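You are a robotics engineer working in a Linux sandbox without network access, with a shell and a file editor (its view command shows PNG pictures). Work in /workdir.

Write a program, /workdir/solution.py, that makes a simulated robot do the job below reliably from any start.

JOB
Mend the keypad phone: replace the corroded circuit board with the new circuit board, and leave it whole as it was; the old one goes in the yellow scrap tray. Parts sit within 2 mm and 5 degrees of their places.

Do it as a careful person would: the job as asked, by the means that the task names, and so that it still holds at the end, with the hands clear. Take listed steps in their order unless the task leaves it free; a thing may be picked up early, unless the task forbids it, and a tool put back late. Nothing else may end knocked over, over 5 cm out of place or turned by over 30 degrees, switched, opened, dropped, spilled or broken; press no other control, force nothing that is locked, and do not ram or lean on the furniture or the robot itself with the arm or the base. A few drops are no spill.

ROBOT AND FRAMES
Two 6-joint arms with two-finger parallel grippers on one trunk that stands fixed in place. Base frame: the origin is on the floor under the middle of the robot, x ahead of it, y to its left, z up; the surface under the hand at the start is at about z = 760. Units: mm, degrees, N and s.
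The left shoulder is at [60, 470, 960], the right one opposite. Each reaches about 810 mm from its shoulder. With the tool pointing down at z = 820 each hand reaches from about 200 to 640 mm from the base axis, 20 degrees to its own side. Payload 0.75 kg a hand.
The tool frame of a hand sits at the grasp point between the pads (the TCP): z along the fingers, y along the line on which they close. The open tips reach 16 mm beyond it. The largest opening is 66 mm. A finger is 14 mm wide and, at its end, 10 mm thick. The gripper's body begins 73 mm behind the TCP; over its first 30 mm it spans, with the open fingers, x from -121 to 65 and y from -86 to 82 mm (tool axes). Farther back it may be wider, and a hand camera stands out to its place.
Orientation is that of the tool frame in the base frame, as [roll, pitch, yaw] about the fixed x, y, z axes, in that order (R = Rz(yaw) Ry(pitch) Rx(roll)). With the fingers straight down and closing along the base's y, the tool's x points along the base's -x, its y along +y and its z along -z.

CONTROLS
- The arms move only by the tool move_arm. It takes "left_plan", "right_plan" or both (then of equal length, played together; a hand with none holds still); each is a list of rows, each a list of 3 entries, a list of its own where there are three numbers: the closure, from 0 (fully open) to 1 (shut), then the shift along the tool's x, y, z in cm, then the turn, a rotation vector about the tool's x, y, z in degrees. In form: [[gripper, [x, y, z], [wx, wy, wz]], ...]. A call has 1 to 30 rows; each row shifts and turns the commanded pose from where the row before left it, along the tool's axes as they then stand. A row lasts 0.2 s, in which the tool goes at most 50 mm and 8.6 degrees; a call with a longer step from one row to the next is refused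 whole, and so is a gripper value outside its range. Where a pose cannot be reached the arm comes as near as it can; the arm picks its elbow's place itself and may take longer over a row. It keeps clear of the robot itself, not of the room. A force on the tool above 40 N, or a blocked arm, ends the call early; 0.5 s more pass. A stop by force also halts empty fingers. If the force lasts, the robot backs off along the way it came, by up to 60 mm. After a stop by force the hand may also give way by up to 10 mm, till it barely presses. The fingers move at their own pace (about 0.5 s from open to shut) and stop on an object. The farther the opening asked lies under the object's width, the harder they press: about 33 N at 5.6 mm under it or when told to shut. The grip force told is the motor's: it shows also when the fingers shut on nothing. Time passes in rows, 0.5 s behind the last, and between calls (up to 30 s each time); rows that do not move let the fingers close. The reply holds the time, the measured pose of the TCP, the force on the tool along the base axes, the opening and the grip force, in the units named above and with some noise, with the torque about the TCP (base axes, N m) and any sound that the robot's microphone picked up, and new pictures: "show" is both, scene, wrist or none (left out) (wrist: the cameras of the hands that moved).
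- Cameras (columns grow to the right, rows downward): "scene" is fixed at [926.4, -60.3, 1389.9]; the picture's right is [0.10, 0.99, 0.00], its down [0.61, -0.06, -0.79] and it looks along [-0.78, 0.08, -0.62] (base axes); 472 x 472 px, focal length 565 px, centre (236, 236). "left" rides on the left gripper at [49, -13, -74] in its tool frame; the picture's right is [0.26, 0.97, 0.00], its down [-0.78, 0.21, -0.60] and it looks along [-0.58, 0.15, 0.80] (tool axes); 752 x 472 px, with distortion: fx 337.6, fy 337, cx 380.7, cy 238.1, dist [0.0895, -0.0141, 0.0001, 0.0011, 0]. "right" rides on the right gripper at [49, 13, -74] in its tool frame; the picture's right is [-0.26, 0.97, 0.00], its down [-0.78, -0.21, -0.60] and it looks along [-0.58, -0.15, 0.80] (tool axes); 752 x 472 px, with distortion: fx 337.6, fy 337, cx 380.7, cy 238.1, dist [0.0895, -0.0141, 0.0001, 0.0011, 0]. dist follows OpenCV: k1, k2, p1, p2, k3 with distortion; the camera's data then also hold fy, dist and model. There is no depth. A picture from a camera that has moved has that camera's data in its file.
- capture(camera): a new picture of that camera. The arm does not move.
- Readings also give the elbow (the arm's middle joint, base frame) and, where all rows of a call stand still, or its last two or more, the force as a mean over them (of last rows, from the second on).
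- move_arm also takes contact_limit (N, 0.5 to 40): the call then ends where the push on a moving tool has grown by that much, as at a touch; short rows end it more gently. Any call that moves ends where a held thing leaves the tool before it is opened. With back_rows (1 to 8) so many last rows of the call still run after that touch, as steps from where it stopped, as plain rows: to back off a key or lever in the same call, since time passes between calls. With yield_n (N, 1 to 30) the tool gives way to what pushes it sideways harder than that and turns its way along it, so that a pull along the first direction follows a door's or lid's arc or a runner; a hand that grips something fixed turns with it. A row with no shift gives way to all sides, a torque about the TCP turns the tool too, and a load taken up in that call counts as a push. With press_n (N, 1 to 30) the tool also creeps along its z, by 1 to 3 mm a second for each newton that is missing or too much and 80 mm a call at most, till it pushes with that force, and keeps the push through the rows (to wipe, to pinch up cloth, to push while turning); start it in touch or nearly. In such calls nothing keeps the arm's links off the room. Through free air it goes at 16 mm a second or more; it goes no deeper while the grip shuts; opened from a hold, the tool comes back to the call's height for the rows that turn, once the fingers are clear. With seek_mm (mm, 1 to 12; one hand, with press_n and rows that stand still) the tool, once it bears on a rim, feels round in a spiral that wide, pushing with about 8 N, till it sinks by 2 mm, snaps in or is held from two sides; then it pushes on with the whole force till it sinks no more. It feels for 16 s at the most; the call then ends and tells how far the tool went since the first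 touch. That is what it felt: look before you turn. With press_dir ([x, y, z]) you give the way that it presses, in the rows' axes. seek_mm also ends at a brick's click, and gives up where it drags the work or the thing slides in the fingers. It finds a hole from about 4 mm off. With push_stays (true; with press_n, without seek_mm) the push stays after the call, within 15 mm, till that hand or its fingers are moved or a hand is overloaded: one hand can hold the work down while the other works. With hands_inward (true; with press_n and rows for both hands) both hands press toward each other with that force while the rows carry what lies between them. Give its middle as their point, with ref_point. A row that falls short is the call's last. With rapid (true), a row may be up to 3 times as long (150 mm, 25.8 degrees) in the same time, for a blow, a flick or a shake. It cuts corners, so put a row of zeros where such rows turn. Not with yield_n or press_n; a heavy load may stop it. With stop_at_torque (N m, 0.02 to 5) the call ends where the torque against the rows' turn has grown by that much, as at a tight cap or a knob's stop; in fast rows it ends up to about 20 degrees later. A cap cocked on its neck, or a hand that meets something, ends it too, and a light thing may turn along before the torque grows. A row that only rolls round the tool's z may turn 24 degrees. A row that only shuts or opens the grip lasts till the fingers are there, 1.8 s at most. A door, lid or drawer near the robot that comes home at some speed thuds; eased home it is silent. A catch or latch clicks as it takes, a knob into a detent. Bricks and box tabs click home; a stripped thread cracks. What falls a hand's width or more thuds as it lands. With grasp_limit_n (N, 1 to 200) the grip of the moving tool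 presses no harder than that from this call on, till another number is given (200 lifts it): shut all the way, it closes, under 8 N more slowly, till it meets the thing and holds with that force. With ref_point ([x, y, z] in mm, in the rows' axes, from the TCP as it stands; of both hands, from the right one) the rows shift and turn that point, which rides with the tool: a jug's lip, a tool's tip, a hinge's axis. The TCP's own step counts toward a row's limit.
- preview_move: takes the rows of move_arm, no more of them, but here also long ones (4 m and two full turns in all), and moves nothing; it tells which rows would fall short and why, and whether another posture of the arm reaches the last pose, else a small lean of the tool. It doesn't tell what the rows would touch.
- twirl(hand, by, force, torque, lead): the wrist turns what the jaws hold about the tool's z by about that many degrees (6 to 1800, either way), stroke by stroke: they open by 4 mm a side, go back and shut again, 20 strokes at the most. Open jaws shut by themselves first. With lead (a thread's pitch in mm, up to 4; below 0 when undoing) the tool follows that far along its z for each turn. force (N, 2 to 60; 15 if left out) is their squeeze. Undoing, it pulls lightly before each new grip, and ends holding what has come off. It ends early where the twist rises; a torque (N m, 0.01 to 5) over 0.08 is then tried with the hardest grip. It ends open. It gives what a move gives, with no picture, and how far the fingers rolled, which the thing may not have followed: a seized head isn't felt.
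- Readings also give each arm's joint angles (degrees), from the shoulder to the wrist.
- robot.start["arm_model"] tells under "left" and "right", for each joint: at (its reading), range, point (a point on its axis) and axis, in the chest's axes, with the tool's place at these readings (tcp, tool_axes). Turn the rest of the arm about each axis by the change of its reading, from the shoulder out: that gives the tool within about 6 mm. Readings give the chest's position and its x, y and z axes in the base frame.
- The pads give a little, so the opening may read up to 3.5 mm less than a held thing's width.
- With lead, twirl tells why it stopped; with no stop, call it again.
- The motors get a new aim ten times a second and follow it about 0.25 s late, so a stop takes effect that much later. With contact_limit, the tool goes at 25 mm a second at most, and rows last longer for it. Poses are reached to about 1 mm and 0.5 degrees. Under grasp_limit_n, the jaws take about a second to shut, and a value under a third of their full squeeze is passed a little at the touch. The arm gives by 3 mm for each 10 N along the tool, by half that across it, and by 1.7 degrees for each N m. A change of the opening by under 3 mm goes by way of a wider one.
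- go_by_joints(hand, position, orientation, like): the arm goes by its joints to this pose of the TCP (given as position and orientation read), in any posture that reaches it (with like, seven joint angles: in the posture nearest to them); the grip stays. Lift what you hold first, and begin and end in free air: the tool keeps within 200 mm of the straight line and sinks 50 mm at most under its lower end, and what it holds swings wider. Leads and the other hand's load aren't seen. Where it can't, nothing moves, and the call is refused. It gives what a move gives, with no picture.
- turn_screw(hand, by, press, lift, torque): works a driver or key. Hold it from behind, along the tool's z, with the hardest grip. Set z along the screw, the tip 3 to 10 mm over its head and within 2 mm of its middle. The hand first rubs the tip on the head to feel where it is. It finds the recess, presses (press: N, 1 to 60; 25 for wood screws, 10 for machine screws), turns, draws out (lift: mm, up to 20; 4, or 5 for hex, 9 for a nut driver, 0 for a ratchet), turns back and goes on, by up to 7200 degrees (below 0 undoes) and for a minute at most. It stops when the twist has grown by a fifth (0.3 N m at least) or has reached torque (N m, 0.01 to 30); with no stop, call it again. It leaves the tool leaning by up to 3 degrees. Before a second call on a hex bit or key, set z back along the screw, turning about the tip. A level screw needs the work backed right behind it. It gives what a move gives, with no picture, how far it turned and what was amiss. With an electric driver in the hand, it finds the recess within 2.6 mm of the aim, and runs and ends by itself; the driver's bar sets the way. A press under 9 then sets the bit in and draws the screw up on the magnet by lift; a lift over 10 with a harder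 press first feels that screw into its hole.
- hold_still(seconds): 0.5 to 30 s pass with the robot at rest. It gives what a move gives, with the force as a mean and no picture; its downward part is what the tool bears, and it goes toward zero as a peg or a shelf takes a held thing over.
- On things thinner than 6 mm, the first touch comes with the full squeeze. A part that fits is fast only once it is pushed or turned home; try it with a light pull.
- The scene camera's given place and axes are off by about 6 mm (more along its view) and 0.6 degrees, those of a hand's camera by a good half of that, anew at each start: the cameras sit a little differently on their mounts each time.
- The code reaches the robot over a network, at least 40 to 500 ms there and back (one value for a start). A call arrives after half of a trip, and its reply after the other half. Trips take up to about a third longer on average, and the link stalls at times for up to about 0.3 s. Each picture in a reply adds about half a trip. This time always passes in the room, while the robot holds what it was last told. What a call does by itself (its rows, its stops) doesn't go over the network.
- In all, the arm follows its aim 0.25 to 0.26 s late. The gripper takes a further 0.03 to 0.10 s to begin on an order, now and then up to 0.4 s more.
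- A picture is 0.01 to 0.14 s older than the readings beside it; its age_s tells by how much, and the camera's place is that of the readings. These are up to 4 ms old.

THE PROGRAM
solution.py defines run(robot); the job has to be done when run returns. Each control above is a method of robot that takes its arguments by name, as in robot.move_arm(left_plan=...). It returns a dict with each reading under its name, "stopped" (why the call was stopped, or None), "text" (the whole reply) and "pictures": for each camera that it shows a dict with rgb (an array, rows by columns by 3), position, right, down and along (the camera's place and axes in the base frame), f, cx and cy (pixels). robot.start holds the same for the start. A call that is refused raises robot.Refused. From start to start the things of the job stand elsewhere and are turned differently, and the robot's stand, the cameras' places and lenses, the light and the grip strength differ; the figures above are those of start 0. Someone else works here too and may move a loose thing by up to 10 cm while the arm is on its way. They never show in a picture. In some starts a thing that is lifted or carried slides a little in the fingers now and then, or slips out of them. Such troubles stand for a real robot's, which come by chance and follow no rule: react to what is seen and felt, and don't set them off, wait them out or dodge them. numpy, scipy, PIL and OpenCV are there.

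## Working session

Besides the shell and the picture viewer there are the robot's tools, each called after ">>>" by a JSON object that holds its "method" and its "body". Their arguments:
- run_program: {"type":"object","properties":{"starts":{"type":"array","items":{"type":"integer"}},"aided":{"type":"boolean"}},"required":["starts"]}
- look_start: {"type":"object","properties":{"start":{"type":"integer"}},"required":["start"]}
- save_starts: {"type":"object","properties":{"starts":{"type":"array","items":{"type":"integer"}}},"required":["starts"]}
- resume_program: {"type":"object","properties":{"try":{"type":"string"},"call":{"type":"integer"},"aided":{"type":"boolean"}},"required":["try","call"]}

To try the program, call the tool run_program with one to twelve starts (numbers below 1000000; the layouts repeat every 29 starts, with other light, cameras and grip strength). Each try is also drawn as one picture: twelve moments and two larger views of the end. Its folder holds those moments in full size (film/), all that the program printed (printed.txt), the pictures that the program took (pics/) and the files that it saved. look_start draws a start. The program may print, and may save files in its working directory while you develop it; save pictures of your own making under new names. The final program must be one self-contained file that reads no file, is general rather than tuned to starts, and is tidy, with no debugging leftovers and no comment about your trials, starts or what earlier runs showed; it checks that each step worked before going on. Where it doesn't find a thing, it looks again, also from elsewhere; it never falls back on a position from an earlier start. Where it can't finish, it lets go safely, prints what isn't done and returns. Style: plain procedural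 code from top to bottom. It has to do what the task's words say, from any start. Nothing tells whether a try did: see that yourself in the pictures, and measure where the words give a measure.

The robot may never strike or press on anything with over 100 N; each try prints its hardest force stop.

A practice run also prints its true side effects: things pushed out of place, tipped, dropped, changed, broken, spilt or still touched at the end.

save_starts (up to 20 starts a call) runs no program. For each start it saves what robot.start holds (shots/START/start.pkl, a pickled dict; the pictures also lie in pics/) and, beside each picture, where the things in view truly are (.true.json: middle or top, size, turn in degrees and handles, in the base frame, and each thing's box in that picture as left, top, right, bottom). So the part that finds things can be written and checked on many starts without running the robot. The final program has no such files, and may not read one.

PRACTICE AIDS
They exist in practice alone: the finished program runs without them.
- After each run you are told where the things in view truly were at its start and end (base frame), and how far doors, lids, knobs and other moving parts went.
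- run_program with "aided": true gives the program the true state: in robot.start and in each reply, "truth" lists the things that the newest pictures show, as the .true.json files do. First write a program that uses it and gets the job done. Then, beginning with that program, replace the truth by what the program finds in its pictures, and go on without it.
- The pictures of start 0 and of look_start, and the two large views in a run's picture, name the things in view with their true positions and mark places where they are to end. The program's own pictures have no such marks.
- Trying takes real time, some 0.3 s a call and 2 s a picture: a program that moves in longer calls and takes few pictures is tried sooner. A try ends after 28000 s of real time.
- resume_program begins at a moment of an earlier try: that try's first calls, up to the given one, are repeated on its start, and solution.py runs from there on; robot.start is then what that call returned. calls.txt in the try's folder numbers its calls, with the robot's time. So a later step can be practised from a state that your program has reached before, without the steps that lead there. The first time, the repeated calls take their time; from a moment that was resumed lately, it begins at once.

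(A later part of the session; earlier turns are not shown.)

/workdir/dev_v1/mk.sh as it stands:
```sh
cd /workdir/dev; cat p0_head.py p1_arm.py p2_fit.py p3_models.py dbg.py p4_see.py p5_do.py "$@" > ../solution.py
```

```bash
cd /workdir; awk '/PLAN old board/{f=1} f' runs/041_start105/trace.txt | cut -c1-170 | head -75
```

```text
PLAN old board tray left -12 0 table 4.5 short 0.0
 39  236 l survey [202.9  42.1 993.3   1.1   0.5 -72.6] F [-1.  0. -2.] o 66.1   
 40  246 l look   [-32.5  -0.8  84.2   0.3  -0.3  -0.3] F [ 0. -2.  0.] o 47.8   hol 0.91/0.78 old board moved 0 slope 0.0
 41  249 l take24 [-1.  -0.1 24.8  0.2  0.1 -0.1] F [-2.  4. -1.] o 47.8   hol 0.88/0.79 
 42  251 l take9  [-0.7 -1.8  8.8 -0.3  0.  -0.1] F [1. 1. 0.] o 47.8   hol 0.88/0.75 
 43  253 l take9  [-0.3 -1.4  9.  -0.2  0.  -0.1] F [ 2. -2.  1.] o 47.8   hol 0.87/0.74 
 44  255 l take9  [-0.3 -1.3  8.8 -0.3  0.   0.2] F [ 1. -2.  0.] o 47.8   hol 0.88/0.74 
 45  257 l take0  [-0.2 -0.4  1.5 -0.1  0.   0.1] F [1. 0. 0.] o 47.8   hol 0.84/0.75 
 46  259 l grip   [339.   51.4 804.9   0.   -0.2  -0.6] F [-1.  1.  0.] o 39.1   
 47  261 l lift   [338.1  52.8 818.6   0.4   0.1  -0.7] F [-1.  1. -2.] o 39.1   old 0.82/0.72 [-0.  -0.1  2.3  0.2  0.7 -0.2]
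spot [232.5  17.5] 90.0
 48  264 l carry  [-0.1  0.9 -2.5  0.2  0.1 -0.3] F [ 2. -2.  0.] o 39.1   old 0.80/0.55 [-11.9  -0.5  19.4   0.3   0.6   0.1]
 49  266 l carry  [0.  0.5 0.6 0.2 0.6 0.3] F [0. 0. 0.] o 39.1   old 0.84/0.66 [-12.2  -0.2  19.    0.   -0.   -0.2]
 50  271 l carry  [-0.2 -2.2  1.6 -0.3  0.   0.2] F [0. 1. 0.] o 39.1   old 0.91/0.47 [-12.2  -0.2  18.6   0.   -0.1  -0.2]
 51  274 l lower  [-1.4 -2.6  0.1 -0.4  0.4  0.3] F [0. 1. 2.] o 39.1 stopped in row 10   
 52  279 l look   [-30.9   0.3  53.8   0.   -0.2   0. ] F [-1.  2. -1.] o 48.2   old 0.92/0.75 old board moved 1 slope 0.3
PLAN old board tray right -12 0 direct 1.1 short 0.0
base right [ 21.7 -10.5   0. ] holder [350.5  51.6 760.    0.    0.   -0.5]
 53  289 r adjust [332.4   3.4 934.5   2.5   4.8  61.2] F [-3. -4. -2.] o 65.8   hol 0.83/0.68 hol 0.83/0.68 [ 0.   0.  -0.3  4.6  2.5 -0.2]
 54  293 r adjust [336.8  20.2 869.8  -0.5   0.7  63.1] F [ 1. -1.  0.] o 65.8   hol 0.75/0.63 hol 0.75/0.63 [-0.2  0.4 -1.1  4.7  3.3 -0.4]
 55  300 r look   [-31.2   2.8  81.3  -0.1   0.8   0. ] F [2. 5. 0.] o 48.1   old 0.91/0.81 old board moved 3 slope 0.3
 56  302 r take24 [-6.5 -0.8 36.5 -0.3  0.4 -0.1] F [-1. -4.  1.] o 48.1   old 0.91/0.79 
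 57  303 r take9  [-6.1 -0.9 36.6 -0.4  0.4 -0.1] F [-1. -4.  0.] o 48.1   old 0.91/0.78 
 58  304 r take9  [-5.7 -0.9 36.5 -0.4  0.3 -0.1] F [-1. -4.  1.] o 48.1   old 0.89/0.79 
 59  305 r take9  [-5.4 -0.9 36.6 -0.4  0.2 -0.1] F [-2. -3.  1.] o 48.1   old 0.89/0.78 
 60  306 r take9  [-5.1 -1.  36.6 -0.4  0.2 -0.1] F [-1. -4.  0.] o 48.1   old 0.88/0.78 
 61  307 r take9  [-4.9 -1.  36.6 -0.5  0.2 -0.1] F [-1. -4.  0.] o 48.1   old 0.88/0.77 
 62  308 r take9  [-4.6 -1.  36.7 -0.5  0.2 -0.1] F [ 0. -3.  1.] o 48.1   old 0.88/0.78 
 63  309 r take9  [-4.4 -1.  36.7 -0.5  0.1 -0.1] F [-1. -3.  2.] o 48.1   old 0.89/0.78 
 64  310 r take9  [-4.2 -1.  36.7 -0.5  0.1 -0.1] F [ 0. -2.  1.] o 48.1   old 0.89/0.79 
 65  311 r take9  [-4.1 -1.  36.7 -0.5  0.1 -0.1] F [ 0. -2.  1.] o 48.1   old 0.89/0.79 
 66  312 r take9  [-3.9 -1.  36.6 -0.5  0.1 -0.1] F [ 0. -2.  0.] o 48.1   old 0.88/0.78 
 67  314 r take9  [-3.8 -1.  36.5 -0.6  0.1 -0.1] F [-1. -3.  1.] o 48.1   old 0.87/0.79 
 68  315 r take9  [-3.7 -1.  36.5 -0.6  0.1 -0.1] F [ 0. -2.  1.] o 48.1   old 0.87/0.80 
 69  316 r take9  [-3.6 -1.  36.4 -0.6  0.1 -0.1] F [-1. -2.  0.] o 48.1   old 0.88/0.80 
 70  317 r take9  [-3.6 -1.  36.3 -0.6  0.1 -0.1] F [ 0. -1.  0.] o 48.1   old 0.86/0.80 
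 71  318 r take9  [-3.5 -0.9 36.2 -0.6  0.  -0.1] F [ 0. -2.  0.] o 48.1   old 0.88/0.80 
!!! the fingers do not get round the old board
PLAN old board tray right -20 0 direct 0.6 short 0.0
 72  322 r look   [-33.8   1.8  85.6  -0.1   0.8  -0.1] F [-1. -1.  0.] o 48.1   old 0.88/0.80 old board moved 1 slope 0.4
 73  324 r take24 [-2.8 -0.9 35.5 -0.2  0.2  0. ] F [-1. -4.  0.] o 48.1   old 0.90/0.79 
 74  325 r take9  [-2.4 -0.9 35.6 -0.3  0.2  0.1] F [ 0. -5.  0.] o 48.1   old 0.90/0.78 
 75  326 r take0  [-2.1 -0.9 35.7 -0.3  0.2  0.1] F [-2. -5.  1.] o 48.1   old 0.89/0.78 
 76  327 r take0  [-1.8 -0.9 35.8 -0.3  0.2  0.1] F [-1. -4.  0.] o 48.1   old 0.90/0.79 
 77  328 r take0  [-1.6 -0.9 35.9 -0.3  0.1  0.1] F [-1. -4.  0.] o 48.1   old 0.90/0.78 
 78  330 r take0  [-1.4 -0.9 35.9 -0.3  0.1  0.1] F [-1. -4.  2.] o 48.1   old 0.91/0.78 
 79  330 r take0  [-1.2 -0.9 36.  -0.3  0.1  0.1] F [ 0. -3.  1.] o 48.1   old 0.90/0.78 
 80  332 r take0  [-1.  -0.9 36.  -0.3  0.1  0.1] F [-1. -4.  0.] o 48.1   old 0.90/0.78 
 81  333 r take0  [-0.8 -0.9 36.  -0.3  0.1  0.1] F [-2. -4.  1.] o 48.1   old 0.89/0.78 
 82  334 r take0  [-0.7 -0.9 36.  -0.3  0.1  0.1] F [ 0. -3.  0.] o 48.1   old 0.88/0.79 
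 83  335 r take0  [-0.5 -0.9 36.1 -0.3  0.1  0.1] F [ 0. -3.  1.] o 48.1   old 0.89/0.78 
 84  336 r take0  [-0.4 -0.9 36.  -0.3  0.1  0.1] F [-1. -2.  0.] o 48.1   old 0.88/0.78 
 85  337 r take0  [-0.3 -1.  36.  -0.3  0.1  0.1] F [-1. -2.  1.] o 48.1   old 0.87/0.78 
 86  338 r take0  [-0.2 -1.  36.  -0.3  0.1  0.1] F [ 0. -2.  1.] o 48.1   old 0.88/0.78 
 87  339 r take0  [-0.1 -1.  35.9 -0.2  0.1  0.1] F [ 0. -2.  0.] o 48.1   old 0.87/0.78 
 88  340 r take0  [-0.1 -0.9 35.9 -0.3  0.1  0.1] F [ 0. -3.  1.] o 48.1   old 0.88/0.78 
!!! the fingers do not get round the old board
PLAN old board tray right 12 0 direct 0.9 short 0.0
 89  344 r look   [-32.9   2.1  87.4   0.    0.8   0.2] F [0. 0. 0.] o 48.1   old 0.85/0.81 old board moved 0 slope 0.3
 90  346 r take24 [-14.1   0.   36.6   0.1   1.2   0.2] F [-2. -5.  0.] o 48.1   old 0.88/0.79 
 91  347 r take9  [-13.7   0.   36.8   0.1   1.2   0.2] F [-1. -4.  1.] o 48.1   old 0.86/0.78 
 92  348 r take9  [-13.4   0.   36.8   0.1   1.1   0.2] F [-2. -4.  1.] o 48.1   old 0.89/0.79 
 93  349 r take9  [-13.1   0.   36.9   0.    1.1   0.2] F [-1. -4.  1.] o 48.1   old 0.87/0.79 
 94  350 r take9  [-12.9   0.   36.9   0.    1.1   0.2] F [-1. -3.  1.] o 48.1   old 0.87/0.79 
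 95  351 r take9  [-12.7  -0.1  36.9   0.1   1.1   0.2] F [-2. -4.  0.] o 48.1   old 0.87/0.79 
 96  352 r take9  [-12.8  -0.1  37.    0.1   0.9   0.2] F [-1. -3.  1.] o 48.1   old 0.88/0.80 
 97  354 r take9  [-12.8  -0.1  37.    0.1   0.8   0.2] F [-1. -3.  2.] o 48.1   old 0.88/0.79 
 98  355 r take9  [-12.7  -0.1  37.    0.1   0.8   0.2] F [-1. -2.  0.] o 48.1   old 0.87/0.80 
 99  356 r take9  [-12.6  -0.1  36.9   0.1   0.8   0.2] F [ 0. -1.  0.] o 48.1   old 0.88/0.79 
100  357 r take9  [-12.6  -0.1  36.9   0.1   0.8   0.2] F [ 0. -2.  0.] o 48.1   old 0.87/0.79 
101  358 r take9  [-12.5  -0.1  36.8   0.1   0.8   0.2] F [-1. -1.  1.] o 48.1   old 0.87/0.78 
102  359 r take9  [-12.4  -0.1  36.8   0.1   0.8   0.2] F [ 0. -2.  0.] o 48.1   old 0.87/0.78 
103  360 r take9  [-12.4   0.   36.7   0.1   0.8   0.2] F [-1. -2.  2.] o 48.1   old 0.87/0.78 
104  361 r take9  [-12.3   0.   36.6   0.1   0.8   0.2] F [ 0. -1.  1.] o 48.1   old 0.88/0.78 
105  362 r take9  [-12.3   0.   36.5   0.1   0.8   0.2] F [ 0. -2.  1.] o 48.1   old 0.89/0.77 
```

```bash
cd /workdir; awk '/PLAN old board/{f=1} f' runs/041_start105/trace.txt | tail -n +76 | grep -v ' take' | cut -c1-200 | head -50; head -14 runs/041_start105/trace.txt | cut -c1-200; ls runs/04*/log.pkl runs/039*/log.pkl 2>/dev/null | head -30
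```

```text
!!! the fingers do not get round the old board
PLAN old board tray right 20 0 direct 1.3 short 0.0
106  366 r look   [-33.2   1.7  84.7  -0.2   0.3   0. ] F [-1.  0.  0.] o 48.1   old 0.87/0.80 old board moved 1 slope 0.3
107  376 l survey [214.6  67.5 996.5   0.1   0.2 -70. ] F [0. 1. 0.] o 66.1   
108  379 l touch  [236.6   5.1 816.5   0.1   0.1 -69.9] F [ 1.  1. -1.] o 66.1   old 0.95/0.86 old 0.92/0.84 [235.   14.9 759.3  -0.2   0.1  90.2] shift [ -0. -25.   0.]
109  384 l touch  [ 2.  -1.6 -0.8  0.1 -0.4  0. ] F [-1. -1.  4.] o 19.3 stopped in row 8 (  
110  388 l slid   [ 1.5  2.4 -0.8  0.1 -0.4 -0.1] F [0. 2. 7.] o 19.7   
PLAN old board tray right -12 0 direct 1.0 short 0.0
111  399 r look   [-39.9   4.7  80.1   0.2   0.9   0. ] F [-1.  0. -1.] o 48.1   old 0.88/0.81 old board moved 6 slope 0.3
!!! the fingers do not get round the old board
PLAN old board tray right 12 0 direct 0.5 short 0.0
128  423 r look   [-31.7   1.2  82.8   0.    0.4  -0.1] F [ 0.  2. -1.] o 48.1   old 0.90/0.82 old board moved 2 slope 0.4
!!! the fingers do not get round the old board
PLAN old board tray right -20 0 direct 0.6 short 0.0
145  449 r look   [-31.7   1.8  84.9  -0.1   0.2   0.1] F [2. 4. 0.] o 48.1   old 0.91/0.82 old board moved 2 slope 0.4
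!!! the right hand was stopped: stopped in row 1 (right hand): the arm was blocked (arm near the robot's body); the commanded pose is now the measured one
PLAN old board tray right 20 0 direct 0.9 short 0.0
148  459 r look   [-31.5   1.4  84.2  -0.2   0.3   0.1] F [ 1. -1. -1.] o 48.1   old 0.89/0.82 old board moved 1 slope 0.3
149  462 r survey [222.4 -61.4 999.9  -0.1   0.   71.3] F [1. 0. 0.] o 65.9   
150  466 r touch  [243.6  -0.6 820.2  -0.2   0.   71.3] F [0. 0. 0.] o 65.9   old 0.91/0.86 old 0.93/0.79 [238.4  -8.5 760.1   0.7  -0.1  90.2] shift [ 0. 25.  0.]
151  472 r touch  [-1.8 -1.2 -1.4  0.   0.6 -0.2] F [-1.  0.  3.] o 19.6 stopped in row 17   
152  475 r slid   [ 0.8 -2.4 -1.   0.1 -0.2  0.2] F [-1. -4.  5.] o 19.1   
PLAN old board tray right -12 0 direct 0.5 short 0.0
153  479 r look   [-35.3   4.4  83.8  -0.1   0.2  -0.4] F [ 0.  0. -1.] o 48.1   old 0.91/0.82 old board moved 5 slope 0.4
PLAN old board tray right 28 180 direct 5.2 short 2.4
154  487 r look   [  35.1   -4.1   83.1   -0.6   -0.4 -180. ] F [2. 4. 0.] o 48.1   old 0.92/0.86 old board moved 3 slope 0.3
PLAN old board tray right -12 0 direct 0.6 short 0.0
155  494 r look   [-34.9   2.9  84.4  -0.4   0.1   0. ] F [0. 2. 0.] o 48.1   old 0.91/0.82 old board moved 4 slope 0.4
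156  504 l survey [223.8  74.  996.    0.4   0.6 -68.8] F [ 0.  0. -1.] o 66.1   
157  507 l touch  [242.   11.6 817.4   0.1  -0.1 -69.2] F [ 0. -1.  0.] o 66.1   old 0.94/0.87 old 0.92/0.87 [240.9  20.9 759.7  -0.2  -0.1  90.5] shift [ -6.5 -24.1   0. ]
158  514 l touch  [ 2.9 -0.3 -0.8  0.2 -0.6 -0.1] F [-1.  0.  4.] o 19.4 stopped in row 3 (  
159  517 l slid   [ 2.4  2.3 -1.3  0.1 -0.3  0. ] F [2. 0. 8.] o 19.2   
PLAN old board tray right -12 0 direct 1.0 short 0.0
160  528 r look   [-37.2   3.7  80.6  -0.1   1.1  -0.3] F [ 0. -2. -1.] o 48.1   old 0.89/0.82 old board moved 5 slope 0.3
!!! the fingers do not get round the old board
PLAN old board tray right -20 0 direct 0.6 short 0.0
177  553 r look   [-33.6   2.3  83.2   0.1   0.5   0.2] F [-2.  0. -1.] o 48.1   old 0.92/0.81 old board moved 2 slope 0.3
!!! the fingers do not get round the old board
PLAN old board tray right 12 0 direct 0.6 short 0.0
194  577 r look   [-31.9   2.3  83.7  -0.1   0.6   0.3] F [ 0.  1. -1.] o 48.1   old 0.89/0.82 old board moved 2 slope 0.4
!!! the fingers do not get round the old board
PLAN old board tray right 20 0 direct 1.0 short 0.0
211  603 r look   [-33.    3.   84.6  -0.1   0.4   0. ] F [ 0. -1. -1.] o 48.1   old 0.87/0.82 old board moved 2 slope 0.3
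212  607 r survey [221.8 -57.2 999.7  -0.2   0.2  71.7] F [ 0.  0. -1.] o 66.1   
213  610 r touch  [241.6   2.8 820.   -0.1   0.1  71.6] F [ 0.  0. -1.] o 66.1   old 0.89/0.87 old 0.93/0.80 [237.8  -3.8 760.2   0.7  -0.1  90.8] shift [ 0. 25.  0.]
214  618 r touch  [-3.6 -1.3 -1.4  0.1  1.7  0.1] F [ 0. -1.  2.] o 20.0 stopped in row 2 (  
215  622 r slid   [ 1.  -2.  -1.   0.  -0.2  0. ] F [ 0. -1.  6.] o 20.0   
PLAN old board tray right -12 0 direct 0.6 short 0.0
216  626 r look   [-37.6   4.8  83.6  -0.2   0.1   0. ] F [ 1.  1. -1.] o 48.2   old 0.91/0.81 old board moved 7 slope 0.3
217  634 l survey [222.1  79.4 997.9   0.    0.2 -68.4] F [0. 0. 0.] o 65.8   
mount left [-1.1  0.9  3.1  0.3 -0.1  0.2] [0.  0.2 0.1]
mount right [-0.1 -0.8 -1.9  0.1 -0.   0.2] [0.  0.3 0.5]
find holder False  hol m1.23 0.97/0.89 [349.1  51.  757.5  -0.5  -0.2  -0.5]
find tray False  tra m1.18 0.95/0.80 [ 346.9 -113.8  754.3    1.2   -0.4  179.1]
find new board False  new m1.03 0.88/0.66 [414.1 207.7 763.4  -1.8 -24.8 172.6]
PLAN cover aside left 0 0 table 4.8 short 0.0
base left [6.6 4.9 0. ] holder [350.5  51.6 760.    0.    0.   -0.5]
  0   45 l adjust [325.5  91.4 936.4  -0.9   2.  -58.2] F [0. 1. 0.] o 65.9   res m1.19 0.92/0.91 hol 0.87/0.89 hol 0.87/0.89 [ 0.  -0.1 -0.2  1.8  0.9 -3.3]
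  1   50 l adjust [333.6  78.1 873.8  -0.1  -0.4 -56.4] F [ 0. -2. -1.] o 65.9   hol 0.95/0.92 hol 0.95/0.92 [ 0.  -0.1 -0.2  1.9  1.  -3.4]
  2   57 l survey [ 216.5  223.  1003.6   -0.7   -0.9  -59.1] F [ 0. -2.  2.] o 65.9   
  3   66 l survey [384.6 348.4 995.6  -0.1   0.6 -21.7] F [-2.  1. -2.] o 65.9   
  4   76 l look   [-33.2   3.3  78.7   0.4   0.2   0.3] F [-1.  0.  0.] o 65.9   hol 0.94/0.87 cover moved 0 slope 0.0
  5   80 l take24 [ 0.6  0.2 21.2  0.3  0.  -0.3] F [0. 0. 0.] o 65.9   hol 0.95/0.87 
  6   83 l take0  [ 0.1 -1.1  1.3 -0.2  0.   0.3] F [ 0.  0. -1.] o 65.9   hol 0.95/0.83 
```

View /workdir/runs/041_start105/film.png

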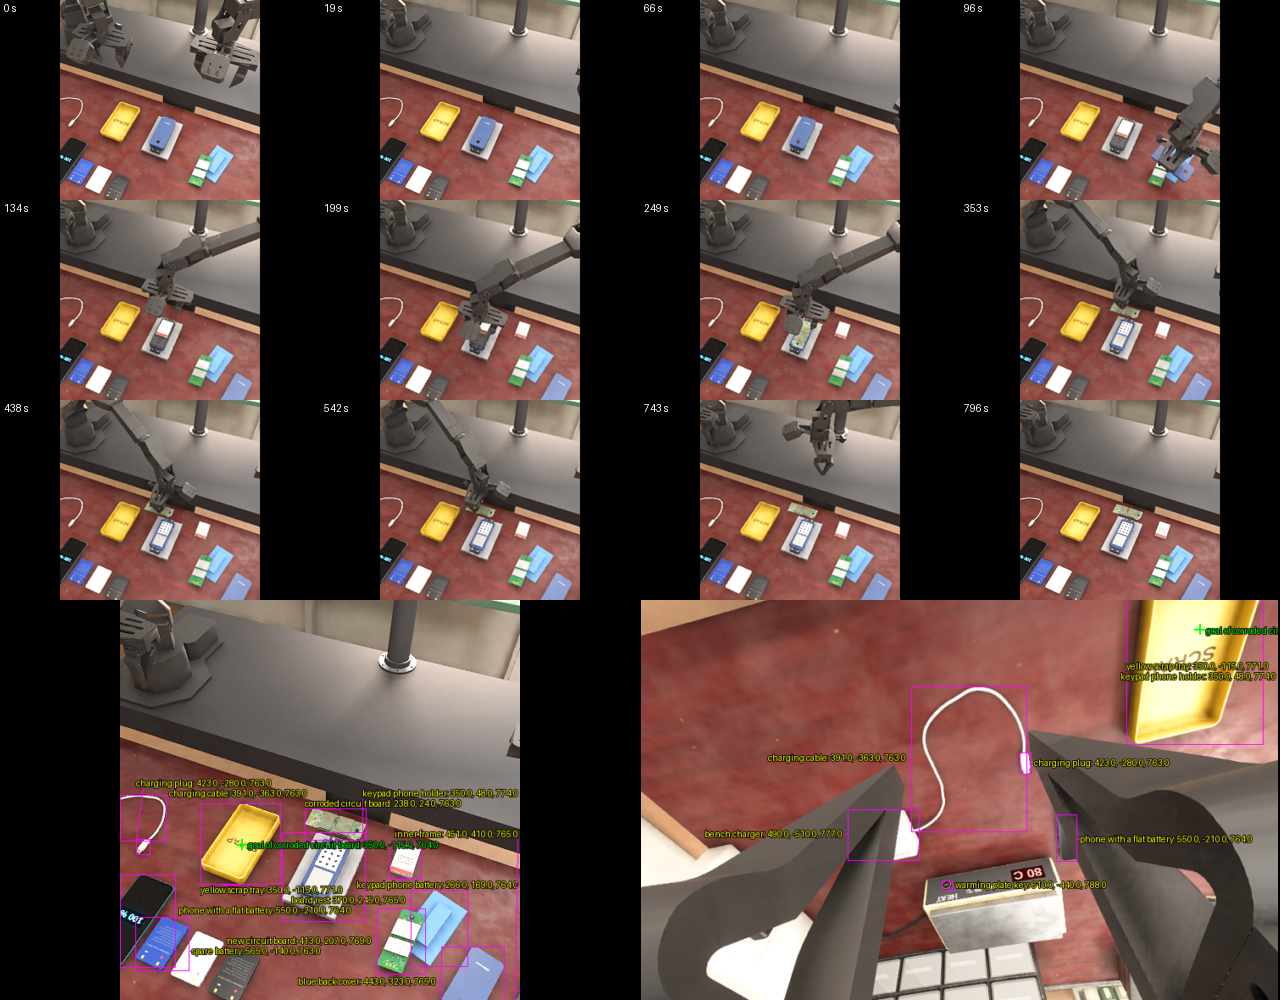

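```bash
cd /workdir; sed -n 1,75p runs/041_start89/trace.txt | cut -c1-230
```

```text
mount left [-1.1  1.1 -7.7  0.   0.  -0.1] [0.1 0.  0.5]
mount right [-2.1 -1.4 -4.  -0.  -0.   0.2] [0.  0.2 0.7]
find holder False  hol m0.79 0.61/0.59 [ 343.9   50.1  761.5    0.6   -0.6 -179.7]
  0   26 l survey [ 315.4   95.  1002.4    0.3    0.7  -55.8] F [0. 1. 0.] o 66.1   
find holder [345.3  48.5]  hol m1.21 0.95/0.91 [360.1  67.7 758.    3.9  -1.4  -7.9]
find tray False  tra m1.17 0.95/0.78 [ 343.7 -117.9  755.8   -2.5   -1.6    0.8]
find new board False  new m0.89 0.73/0.56 [309.5 139.5 762.7  -2.1  -0.2   1. ]
base left [13.5 27.7  0. ] holder [359.6  68.1 760.    0.    0.   -7.9]
  1   42 l adjust [343.4 115.1 934.6  -4.2  -0.2 -52.6] F [ 2. -2.  0.] o 66.1   hol 0.92/0.91 hol 0.92/0.91 [ 0.  -0.  -0.1  3.6 -2.1 -0.3]
  2   47 l adjust [338.9  98.5 869.4   0.   -0.3 -56.6] F [ 0. -2. -1.] o 66.1   hol 0.92/0.91 hol 0.92/0.91 [ 0.1 -0.8  1.   3.5 -3.1 -0.2]
  3   52 l survey [ 279.9  186.3 1002.7   -0.1   -0.6  -56.5] F [ 2. -3.  2.] o 66.1   
find new board [309.5 139.5]  new m1.10 0.90/0.70 [329.3 154.3 760.9  -1.3   0.8  -5.8]
PLAN cover aside left 0 0 table 4.4 short 0.0
  4   72 l survey [399.8 314.5 998.7  -0.3   0.3 -29.3] F [0. 1. 0.] o 66.1   res m0.82 0.77/0.25 
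  5   82 l look   [-39.8   4.2  83.4   0.2   0.3   0. ] F [-1.  1. -1.] o 66.1   hol 0.96/0.86 cover moved 0 slope 0.0
  6   86 l take24 [-1.7 -5.  22.1  0.3  0.1  0. ] F [-1.  2. -1.] o 66.1   hol 0.96/0.85 
  7   88 l take9  [ 0.6 -1.1  8.5  0.1 -0.1 -0.1] F [ 0.  0. -1.] o 66.1   hol 0.96/0.83 
  8   90 l take0  [ 0.3 -0.3 -0.3  0.2  0.1 -0.1] F [ 2. -2.  0.] o 66.1   hol 0.95/0.82 
  9   92 l grip   [359.9  68.3 812.3   0.3   0.   -8.1] F [ 1. -2.  1.] o 52.7   
    heard: pop 94
 10   94 l lift   [359.3  69.3 828.7   0.4   0.1  -8.1] F [-2.  2. -1.] o 52.7   cov 0.92/0.74 [ 0.8  0.1 -1.2  0.4  0.1 -0. ]
spot [450.  297.5] -14.999999999999998
!!! the cover has slipped
!!! the cover has slipped
 11  113 l lower  [-0.7 -1.2 41.1 -0.4  0.3  0. ] F [ 1. -1.  5.] o 52.7 stopped in row 13   cov 0.51/0.32 cov 0.45/0.33 cov 0.32/0.56 cov 0.33/0.45 cov 0.30/0.61 cov 0.50/0.31 cov 0.52/0.31 cov 0.31/0.62 cov 0.27/0.51 cov 0.28/0.
 12  114 l lower  [-0.7 -1.2 41.1 -0.4  0.3  0. ] F [0. 0. 5.] o 52.7 stopped in row 3 (  
 13  116 l lower  [-1.  -1.5 41.1 -0.5  0.4 -0.1] F [0. 1. 5.] o 52.7 stopped in row 2 (  
PLAN cover aside left 0 0 table 4.4 short 0.7
 14  134 l survey [ 399.2  324.2 1001.2   -0.4   -0.4  -27.8] F [2. 0. 0.] o 64.5   
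 15  145 l look   [-33.4  15.1  82.3  -5.3  -0.6   0. ] F [-2.  4. -1.] o 64.5   cov 0.63/0.70 cover moved 5 slope 5.5
 16  148 l take24 [-3.5 -3.3 23.5  0.6 -1.7 -0.7] F [-1.  1. -1.] o 64.5   cov 0.65/0.54 
 17  150 l take9  [-0.7 -0.6 10.1  0.1  0.1  0. ] F [-2.  1.  0.] o 64.5   cov 0.58/0.52 
!!! the cover is not where it was
 18  159 l survey [ 328.2  113.1 1001.8   -0.2   -0.3  -56.3] F [ 0. -1.  0.] o 64.5   cov 0.54/0.44 
find cover [360.1  67. ]  cov m1.01 0.85/0.85 [354.1  62.8 799.4   2.4   0.6  68.1]
find cover False  cov m1.08 0.85/0.78 [356.8  31.6 786.2   0.2   2.7  72.9]
 19  172 l look   [   2.9   -4.9   39.6   -0.4   -5.2 -174.9] F [0. 2. 0.] o 64.5   cov 0.43/0.59 cov m0.72 0.51/0.73 cover moved 37 slope 3.4
 20  172 l check  [-1.3 -2.2  5.5  2.8  0.4 76.4] F [0. 2. 0.] o 64.5   hol 0.74/0.93 cover 80.3 [5.9 8.  5.2 3.1]
PLAN cover aside left 18 0 table 4.9 short 0.5
 21  188 l survey [ 393.3  324.9 1004.    -0.7   -0.3  -28.5] F [0. 0. 1.] o 64.5   
 22  198 l look   [-33.7  12.   75.8  -4.8   0.5  -0.4] F [ 1. -1.  0.] o 64.5   cov 0.64/0.67 cover moved 6 slope 5.5
 23  202 l take24 [-2.2 -7.4 24.8  0.7 -1.3 -0.6] F [-1.  0. -1.] o 64.5   cov 0.67/0.57 
 24  204 l take9  [-0.6 -2.7 10.3  0.1  0.1  0.4] F [-1.  1.  0.] o 64.5   cov 0.61/0.54 
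 25  206 l take0  [ 1.  -0.9  1.7  0.4  0.   0.2] F [-2.  2.  1.] o 64.5   cov 0.61/0.52 
 26  208 l grip   [365.7  85.8 820.6   3.4   3.   69.3] F [-2.  3.  0.] o 52.3   
 27  210 l lift   [365.4  86.5 834.9   3.8   3.   69.3] F [-1.  2. -1.] o 52.3   cov 0.52/0.26 cov 0.58/0.28 cov 0.58/0.28 [5.4 0.3 0.1 5.9 0.9 1. ]
spot [442.5 305. ] -14.999999999999998
!!! the cover has slipped
!!! the cover has slipped
 28  227 l lower  [-1.  -2.4 41.4 -1.   0.4  0.3] F [0. 0. 3.] o 52.3 stopped in row 15   cov 0.50/0.16 cov 0.41/0.26 cov 0.33/0.70 cov 0.31/0.49 cov 0.34/0.66 cov 0.51/0.20 cov 0.36/0.34 cov 0.37/0.67 cov 0.27/0.48 cov 0.26/0.24 
 29  228 l lower  [-1.2 -2.7 41.4 -1.1  0.5  0.3] F [-1.  0.  3.] o 52.3 stopped in row 3 (  
 30  230 l lower  [-1.4 -3.  41.4 -1.2  0.5  0.3] F [-1. -1.  3.] o 52.3 stopped in row 2 (  
PLAN cover aside left 0 0 table 4.4 short 1.0
 31  246 l survey [ 392.   329.5 1002.2   -0.8   -0.4  -27.6] F [ 0.  1. -1.] o 63.6   
 32  256 l look   [-37.2  16.4  81.9  -4.3   0.4  -0.5] F [ 2. -2.  1.] o 63.6   cov 0.65/0.71 cover moved 9 slope 4.7
 33  259 l take24 [-1.2 -4.8 25.1  0.4 -0.3 -0.2] F [0. 1. 0.] o 63.6   cov 0.65/0.53 
!!! the cover is not where it was
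 34  268 l survey [ 331.2  109.8 1001.5   -0.1    0.   -56.2] F [ 0. -1.  0.] o 63.6   cov 0.57/0.48 
find cover [362.6  63.5]  cov m0.96 0.87/0.87 [362.2  63.3 799.3   2.1  -0.9  70.9]
find cover False  cov m1.10 0.86/0.82 [357.9  29.3 787.7  -0.6   2.6  73.7]
 35  282 l look   [-4.9  4.8 42.5  1.8 -1.3  3.6] F [-1.  1. -1.] o 63.6   cov 0.46/0.57 cov m0.93 0.83/0.89 cover moved 36 slope 2.5
 36  282 l check  [   1.2   -5.4    5.9   -0.3    3.  -101.9] F [-1.  1. -1.] o 63.6   hol 0.74/0.93 cover 99.0 [5.4 3.3 6.3 8.4]
PLAN cover aside left -18 0 table 5.0 short 0.1
 37  300 l survey [ 389.5  331.2 1003.1   -0.5   -0.6  -27.8] F [1. 0. 0.] o 63.6   
 38  312 l look   [-38.5  -2.8  79.9   2.6  -1.5  -0.1] F [-2.  2. -1.] o 63.6   cov 0.82/0.88 cover moved 3 slope 3.5
 39  314 l take24 [-2.2 -1.3 22.9 -0.3  0.6 -0.1] F [-2.  3.  0.] o 63.6   cov 0.84/0.90 
 40  316 l take0  [1.  2.  0.3 0.4 0.3 0.1] F [ 3. -3. -1.] o 63.6   cov 0.82/0.85 
 41  318 l take0  [ 1.1  0.2 -0.7 -0.1  0.1  0.1] F [1. 0. 0.] o 63.6   cov 0.82/0.85 
 42  319 l grip   [ 365.1   77.8  819.1   -0.9    3.8 -109.7] F [ 1. -1.  0.] o 52.4   
 43  322 l lift   [ 365.4   77.4  834.4   -0.9    3.8 -109.7] F [ 2. -2.  0.] o 52.4   cov 0.80/0.83 [ 1.  -0.  -0.7 -0.4  0.1  0.2]
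spot [435. 305.] -14.999999999999998
 44  324 l carry  [-0.4  1.2  1.8  0.1 -0.2  0. ] F [-1.  1.  0.] o 52.4   cov 0.83/0.87 [-17.    0.1  19.   -0.5  -0.    0.2]
!!! the cover has slipped
 45  336 l carry  [-0.7 -0.6  1.5 -0.1 -0.2  0. ] F [-2.  2.  0.] o 52.4   cov 0.58/0.71 cov 0.58/0.71 cov 0.58/0.71 cov 0.33/0.55 cov 0.35/0.47 cov 0.59/0.70 [-16.9   0.1  19.1  -0.5   0.1   0.1]
 46  338 l carry  [ 2.   0.2  0.8  0.3 -0.2  0. ] F [ 0.  0. -1.] o 52.4   cov 0.64/0.68 [-16.9   0.2  18.9  -0.6   0.1   0.2]
```

```bash
cd /workdir; ls; ls dev tmp; wc -l dev/*.py solution.py; cat dev/mk.sh dev/final.sh; ls runs | tail -15
```

```text
dev
dev_v1
dev_v2
dev_v3
dev_v4
dev_v5
final_v1.py
pics
runs
shots
solution.py
start0
tmp
dev:
base.py
dbg.py
e1.py
e10.py
e11.py
e12.py
e13.py
e14.py
e2.py
e3.py
e4.py
e5.py
e6.py
e7.py
e8.py
e9.py
final.sh
geo.py
kin.py
mk.sh
models.py
mont.py
off.py
p0_head.py
p1_arm.py
p2_fit.py
p3_models.py
p4_see.py
p5_do.py
vis0.py
x1.py
x2.py

tmp:
Q.pkl
R_024_start1.pkl
R_024_start6.pkl
R_027_start1.pkl
a.png
b.png
c1.py
c2.py
c3.py
ed.py
ed1.py
ed2.py
ed2b.py
ed3.py
ed4.py
ed5.py
g1.py
g2.py
g3.py
h.py
h1.py
h2.py
h3.py
h4.py
lp.py
m.py
o1
o2
p3_old.py
q.py
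q1.py
q2.py
q3.py
q4.py
q5.py
q6.py
q7.py
q8.py
q9.py
s1.py
s2.py
snd.sh
start.pkl
state.pkl
sub.py
sum.sh
t1.py
t10.py
t11.py
t2.out
t2.py
t3.py
t4.py
t5.py
t6.py
t7.py
t8.py
t9.py
v1.py
v2.py
v3.pkl
v3.py
views.pkl
views2.pkl
    33 dev/base.py
    25 dev/dbg.py
    28 dev/e1.py
    25 dev/e10.py
    26 dev/e11.py
    17 dev/e12.py
    31 dev/e13.py
    38 dev/e14.py
    22 dev/e2.py
    22 dev/e3.py
    19 dev/e4.py
    46 dev/e5.py
    19 dev/e6.py
    44 dev/e7.py
    26 dev/e8.py
    36 dev/e9.py
    44 dev/geo.py
    18 dev/kin.py
    38 dev/models.py
    14 dev/mont.py
    37 dev/off.py
    79 dev/p0_head.py
   192 dev/p1_arm.py
   233 dev/p2_fit.py
    55 dev/p3_models.py
   339 dev/p4_see.py
   544 dev/p5_do.py
   160 dev/vis0.py
    56 dev/x1.py
    37 dev/x2.py
  1467 solution.py
  3770 total
cd /workdir/dev; cat p0_head.py p1_arm.py p2_fit.py p3_models.py dbg.py p4_see.py p5_do.py > ../solution.py
cd /workdir/dev; cat p0_head.py p1_arm.py p2_fit.py p3_models.py p4_see.py p5_do.py | grep -v '#DBG' > ../solution.py
040_start94
040_start95
040_start96
041_start100
041_start101
041_start102
041_start103
041_start104
041_start105
041_start106
041_start89
041_start91
041_start97
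041_start98
041_start99
```

```bash
cd /workdir; cat dev/p0_head.py dev/p1_arm.py
```

```text
"""Mend the keypad phone: swap its corroded circuit board for the new one.

The cover, the battery and the frame are lifted off and laid on bare table, the old board goes into the scrap tray,
and the new board, the frame, the battery and the cover are seated in turn. Things are found by fitting models of them
to the edges in a picture. The arms' readings are too rough for this work, so each grasp and each seating is steered by
the hand camera and looked at again afterwards; a catch counts as shut once its snap has been heard.
"""
from itertools import product

import cv2
import numpy as np
from numpy.linalg import inv, norm
from scipy.ndimage import gaussian_filter1d, maximum_filter, maximum_filter1d
from scipy.spatial import ConvexHull

TABLE = 760.0   # height of the table top
TIP = 17.9      # from the TCP to the fingertips
OPEN = 66.0     # largest opening
FINGER = 10.0   # thickness of a finger


class Trouble(Exception):
    """A step did not work."""


# ---------------------------------------------------------------- poses (4 x 4, mm and degrees)

def pose(x=0.0, y=0.0, z=0.0, rx=0.0, ry=0.0, rz=0.0):
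    m = np.eye(4)
    m[:3, :3] = cv2.Rodrigues(np.radians([rx, ry, rz]))[0]
    m[:3, 3] = x, y, z
    return m


def unpose(m):
    """A pose as its position and rotation vector."""
    r = m[:3, :3]
    axis = np.array([r[2, 1] - r[1, 2], r[0, 2] - r[2, 0], r[1, 0] - r[0, 1]]) / 2
    cos = (np.trace(r) - 1) / 2
    if cos < -0.9:
        return np.r_[m[:3, 3], np.degrees(cv2.Rodrigues(np.ascontiguousarray(r))[0].ravel())]
    return np.r_[m[:3, 3], axis * np.degrees(np.arctan2(norm(axis), cos)) / max(norm(axis), 1e-12)]


def apply(m, points):
    return np.asarray(points, float) @ m[:3, :3].T + m[:3, 3]


def heading(m):
    return np.degrees(np.arctan2(m[1, 0], m[0, 0]))


def slope(m):
    return np.degrees(np.arccos(np.clip(m[2, 2], -1, 1)))


def wrap(angle):
    return (angle + 180) % 360 - 180


def shifted(m, x=0.0, y=0.0, z=0.0):
    return pose(x, y, z) @ m


def level(m, z):
    """The pose set upright at a height."""
    return pose(m[0, 3], m[1, 3], z, rz=heading(m))


def apart(a, b):
    """The level distance between two poses."""
    return norm(a[:2, 3] - b[:2, 3])


def between(a, b, share):
    return a @ pose(*(unpose(inv(a) @ b) * share))


DOWN = pose(ry=180)


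# ---------------------------------------------------------------- arms

JOINTS = [0, 1, 3, 4, 5, 6]                                # the joints that move, of the seven that are read
WRIST = 165                                                # the largest roll of the wrist that is planned
SAG = np.array([0, -0.75, 0.1, 0, -0.15, 0])               # aim less angle of each joint at rest
FRICTION = np.array([0.12, 1.2, 0.33, 0.15, 0.28, 0.15])   # how far each joint trails its aim
FINE_LEAD = np.array([0.1, 0.7, 0.3, 0.0, 0.1, 0.5])       # the share of that which is made up for in a short move

# The hand cameras' nominal poses in the tool frame.
MOUNT = {'left': pose(48.55, -12.86, -73.33, -31.16, -24.01, 72.44),
         'right': pose(48.55, 12.86, -73.33, -25.66, -33.36, 100.8)}


def make_arm(robot, hand, sounds):
    """An arm's model and state: joint readings q, their aims and their offset from the truth, and what it holds."""
    start, model = robot.start, robot.start['arm_model'][hand]
    chest = pose(*start['chest position'])
    chest[:3, :3] = np.array(start['chest axes']).T
    tcp = pose(*model['tcp'])
    tcp[:3, :3] = model['tool_axes']
    u, _, vt = np.linalg.svd(tcp[:3, :3].T)
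    tcp[:3, :3] = u @ vt
    axes = np.array(model['axis'])[JOINTS] @ chest[:3, :3].T
    q = np.array(start[hand + '_joint angles'])[JOINTS]
    return dict(robot=robot, hand=hand, side=1 if hand == 'left' else -1, reading=start,
                axes=axes / norm(axes, axis=1)[:, None], points=apply(chest, np.array(model['point'])[JOINTS]),
                at=np.array(model['at'])[JOINTS], range=np.array(model['range'])[JOINTS], tool=chest @ tcp,
                q=q, aim=q.copy(), offset=np.zeros(6), grip=0.0, mount=MOUNT[hand], holds=None, held=None,
                sounds=sounds, has_bearings=False)


def forward(arm, q):
    """The tool's pose at these joint angles, and its change per degree of each joint."""
    m, axes, points = np.eye(4), [], []
    for axis, point, angle in zip(arm['axes'], arm['points'], q - arm['at']):
        axes.append(m[:3, :3] @ axis)
        points.append(apply(m, point))
        turn = pose(0, 0, 0, *(axis * angle))
        turn[:3, 3] = point - turn[:3, :3] @ point
        m = m @ turn
    m = m @ arm['tool']
    return m, np.c_[np.radians(np.cross(axes, m[:3, 3] - np.array(points))), axes].T


def inverse(arm, goal, q=None, least_bend=12.0):
    """Joint angles for a pose, or None if it is out of reach."""
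    q = np.array([50.0, 30, 80, 0, 70, 0]) if q is None else q.copy()
    for _ in range(60):
        m, jac = forward(arm, q)
        error = np.r_[goal[:3, 3] - m[:3, 3], m[:3, :3] @ unpose(inv(m) @ goal)[3:]]
        if norm(error) < 0.005:
            q[5] = wrap(q[5])
            in_range = (q > arm['range'][:, 0] + 3).all() and (q < arm['range'][:, 1] - 3).all()
            return q if in_range and q[2] > least_bend else None
        step = np.linalg.solve(jac.T @ jac + 1e-4 * np.eye(6), jac.T @ error)
        q += step * min(1, 15 / np.abs(step[:5]).max())
        q[2] = max(q[2], 3)
    return None


def tool(arm):
    """Best estimate of where the tool truly is."""
    return forward(arm, arm['q'] + arm['offset'])[0]


def opening(arm):
    return arm['reading'][arm['hand'] + '_opening']


def force(arm):
    reading, hand = arm['reading'], arm['hand']
    return np.array(reading.get(hand + '_mean force', reading[hand + '_ft_force']))


def take_reading(arm, reading):
    arm['reading'] = reading
    arm['sounds'].append(reading.get('heard', ''))
    arm['q'] = np.array(reading[arm['hand'] + '_joint angles'])[JOINTS]
    return reading


def send(arm, aims, show=False, **options):
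    """Send joint aims as rows of tool steps."""
    robot, rows, last = arm['robot'], [], forward(arm, arm['aim'])[0]
    for aim in aims:
        goal = forward(arm, aim)[0]
        step = unpose(inv(last) @ goal)
        count = int(max(norm(step[:3]) / 48, norm(step[3:]) / 8.3)) + 1
        for k in range(count):
            step = unpose(inv(last) @ goal) / (count - k)
            rows.append([arm['grip'], (step[:3] / 10).tolist(), step[3:].tolist()])
            last = last @ pose(*step)
    arm['aim'] = aims[-1].copy()
    for k in range(0, len(rows), 30):
        picture = 'wrist' if show and k + 30 >= len(rows) else 'none'
        chunk = {arm['hand'] + '_plan': rows[k:k + 30]}
        try:
            reading = take_reading(arm, robot.move_arm(show=picture, **chunk, **options))
        except robot.Refused as refusal:
            arm['aim'] = arm['q'] + SAG
            raise Trouble('a move of the %s hand was refused: %s' % (arm['hand'], refusal))
        if reading['stopped']:
            arm['aim'] = arm['q'] + SAG
            break
    return reading


def dead_band(arm, q):
    """Half the play that friction gives each joint; the shoulder's grows with the reach."""
    lever = norm(forward(arm, q)[0][:2, 3] - arm['points'][0, :2])
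    return FRICTION * [1, 0.25 + lever / 690, 1, 1, 1, 1]


def move(arm, *goals, pace=30.0, show=False, free=True, **options):
    """Go through the goals in straight lines, leading each joint by its dead band; then centre the aims."""
    last, path = tool(arm), [arm['q'] + arm['offset']]
    for goal in goals:
        begin, end = path[-1], inverse(arm, goal)
        if end is None:
            raise Trouble('the %s hand cannot reach %s' % (arm['hand'], goal[:3, 3].round()))
        turn = max(norm(unpose(inv(last) @ goal)[3:]), abs(end[5] - begin[5] - end[0] + begin[0]))
        count = int(max(norm(goal[:3, 3] - last[:3, 3]) / pace, turn / min(7.0, pace / 3))) + 1
        leans = [pose(rz=-heading(m)) @ m for m in (last, goal)]
        for share in np.arange(1, count + 1) / count:
            q = begin + share * (end - begin)
            via = pose(rz=heading(forward(arm, q)[0])) @ between(*leans, share)
            via[:3, 3] = last[:3, 3] + share * (goal[:3, 3] - last[:3, 3])
            straight = inverse(arm, via, q)
            path.append(q if straight is None else straight)
        last = goal
    path = np.array(path) - arm['offset']
    sweep = np.ptp(path, axis=0) * norm(forward(arm, path[-1])[1], axis=0)
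    lead = FINE_LEAD + (1 - FINE_LEAD) * ((sweep - 1.5) / 2.5).clip(0, 1)
    way, aims = np.zeros(6), []
    for k in range(1, len(path)):
        ahead = path[min(k + 2, len(path) - 1)] - path[k - 1]
        way = np.where(np.abs(ahead) > 0.06, np.sign(ahead), way)
        aims.append(path[k] + SAG + lead * way * dead_band(arm, path[k]))
    reading = send(arm, aims + aims[-1:] * 2 + [path[-1] + SAG], show, **options)
    if reading['stopped'] and 'contact_limit' not in options:
        raise Trouble('the %s hand was stopped: %s' % (arm['hand'], reading['stopped']))
    if free and not reading['stopped']:
        far = norm(tool(arm)[:3, 3] - last[:3, 3]) > 3.5
        arm['aim'] -= (path[-1] - arm['q']) * (0.7 if far else 0.3)
    return reading


def set_grip(arm, gap, show=False):
    arm['grip'] = float(np.clip(1 - gap / OPEN, 0, 1))
    return send(arm, [arm['aim']] * 3, show)


def touch_down(arm, goal, push):
    """Go straight down onto something that is expected at the goal, and on again after a stop in the air."""
    for _ in range(3):
        move(arm, shifted(goal, z=-16), pace=2.5, free=False, contact_limit=push)
        if force(arm)[2] > 2.5 or tool(arm)[2, 3] < goal[2, 3] - 1:
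            return


def wrist(goal):
    return apply(goal, [0, 0, -200])


def reach(arm, goal):
    """Distance from the shoulder to the wrist."""
    return norm(wrist(goal) - arm['points'][1])


def can_work(arm, goal):
    if not 250 < reach(arm, goal) < 590 or reach(arm, shifted(goal, z=45)) > 592:
        return False
    q = inverse(arm, goal, least_bend=28)
    return q is not None and abs(q[5]) < WRIST


def pulled_in(arm, goal):
    """The pose, moved level toward the shoulder as far as the arm needs it."""
    inward = (arm['points'][1, :2] - goal[:2, 3]) / norm(arm['points'][1, :2] - goal[:2, 3])
    for _ in range(150):
        if reach(arm, goal) < 592:
            break
        goal = shifted(goal, *(4 * inward))
    return goal


def travel(arm, goal, height, show=False):
    """Go up to a height over the table, across, and down to the goal."""
    over = [pulled_in(arm, shifted(m, z=TABLE + height - m[2, 3])) for m in (tool(arm), goal) if m[2, 3] < TABLE + height - 3]
    move(arm, *over, goal, show=show)
```

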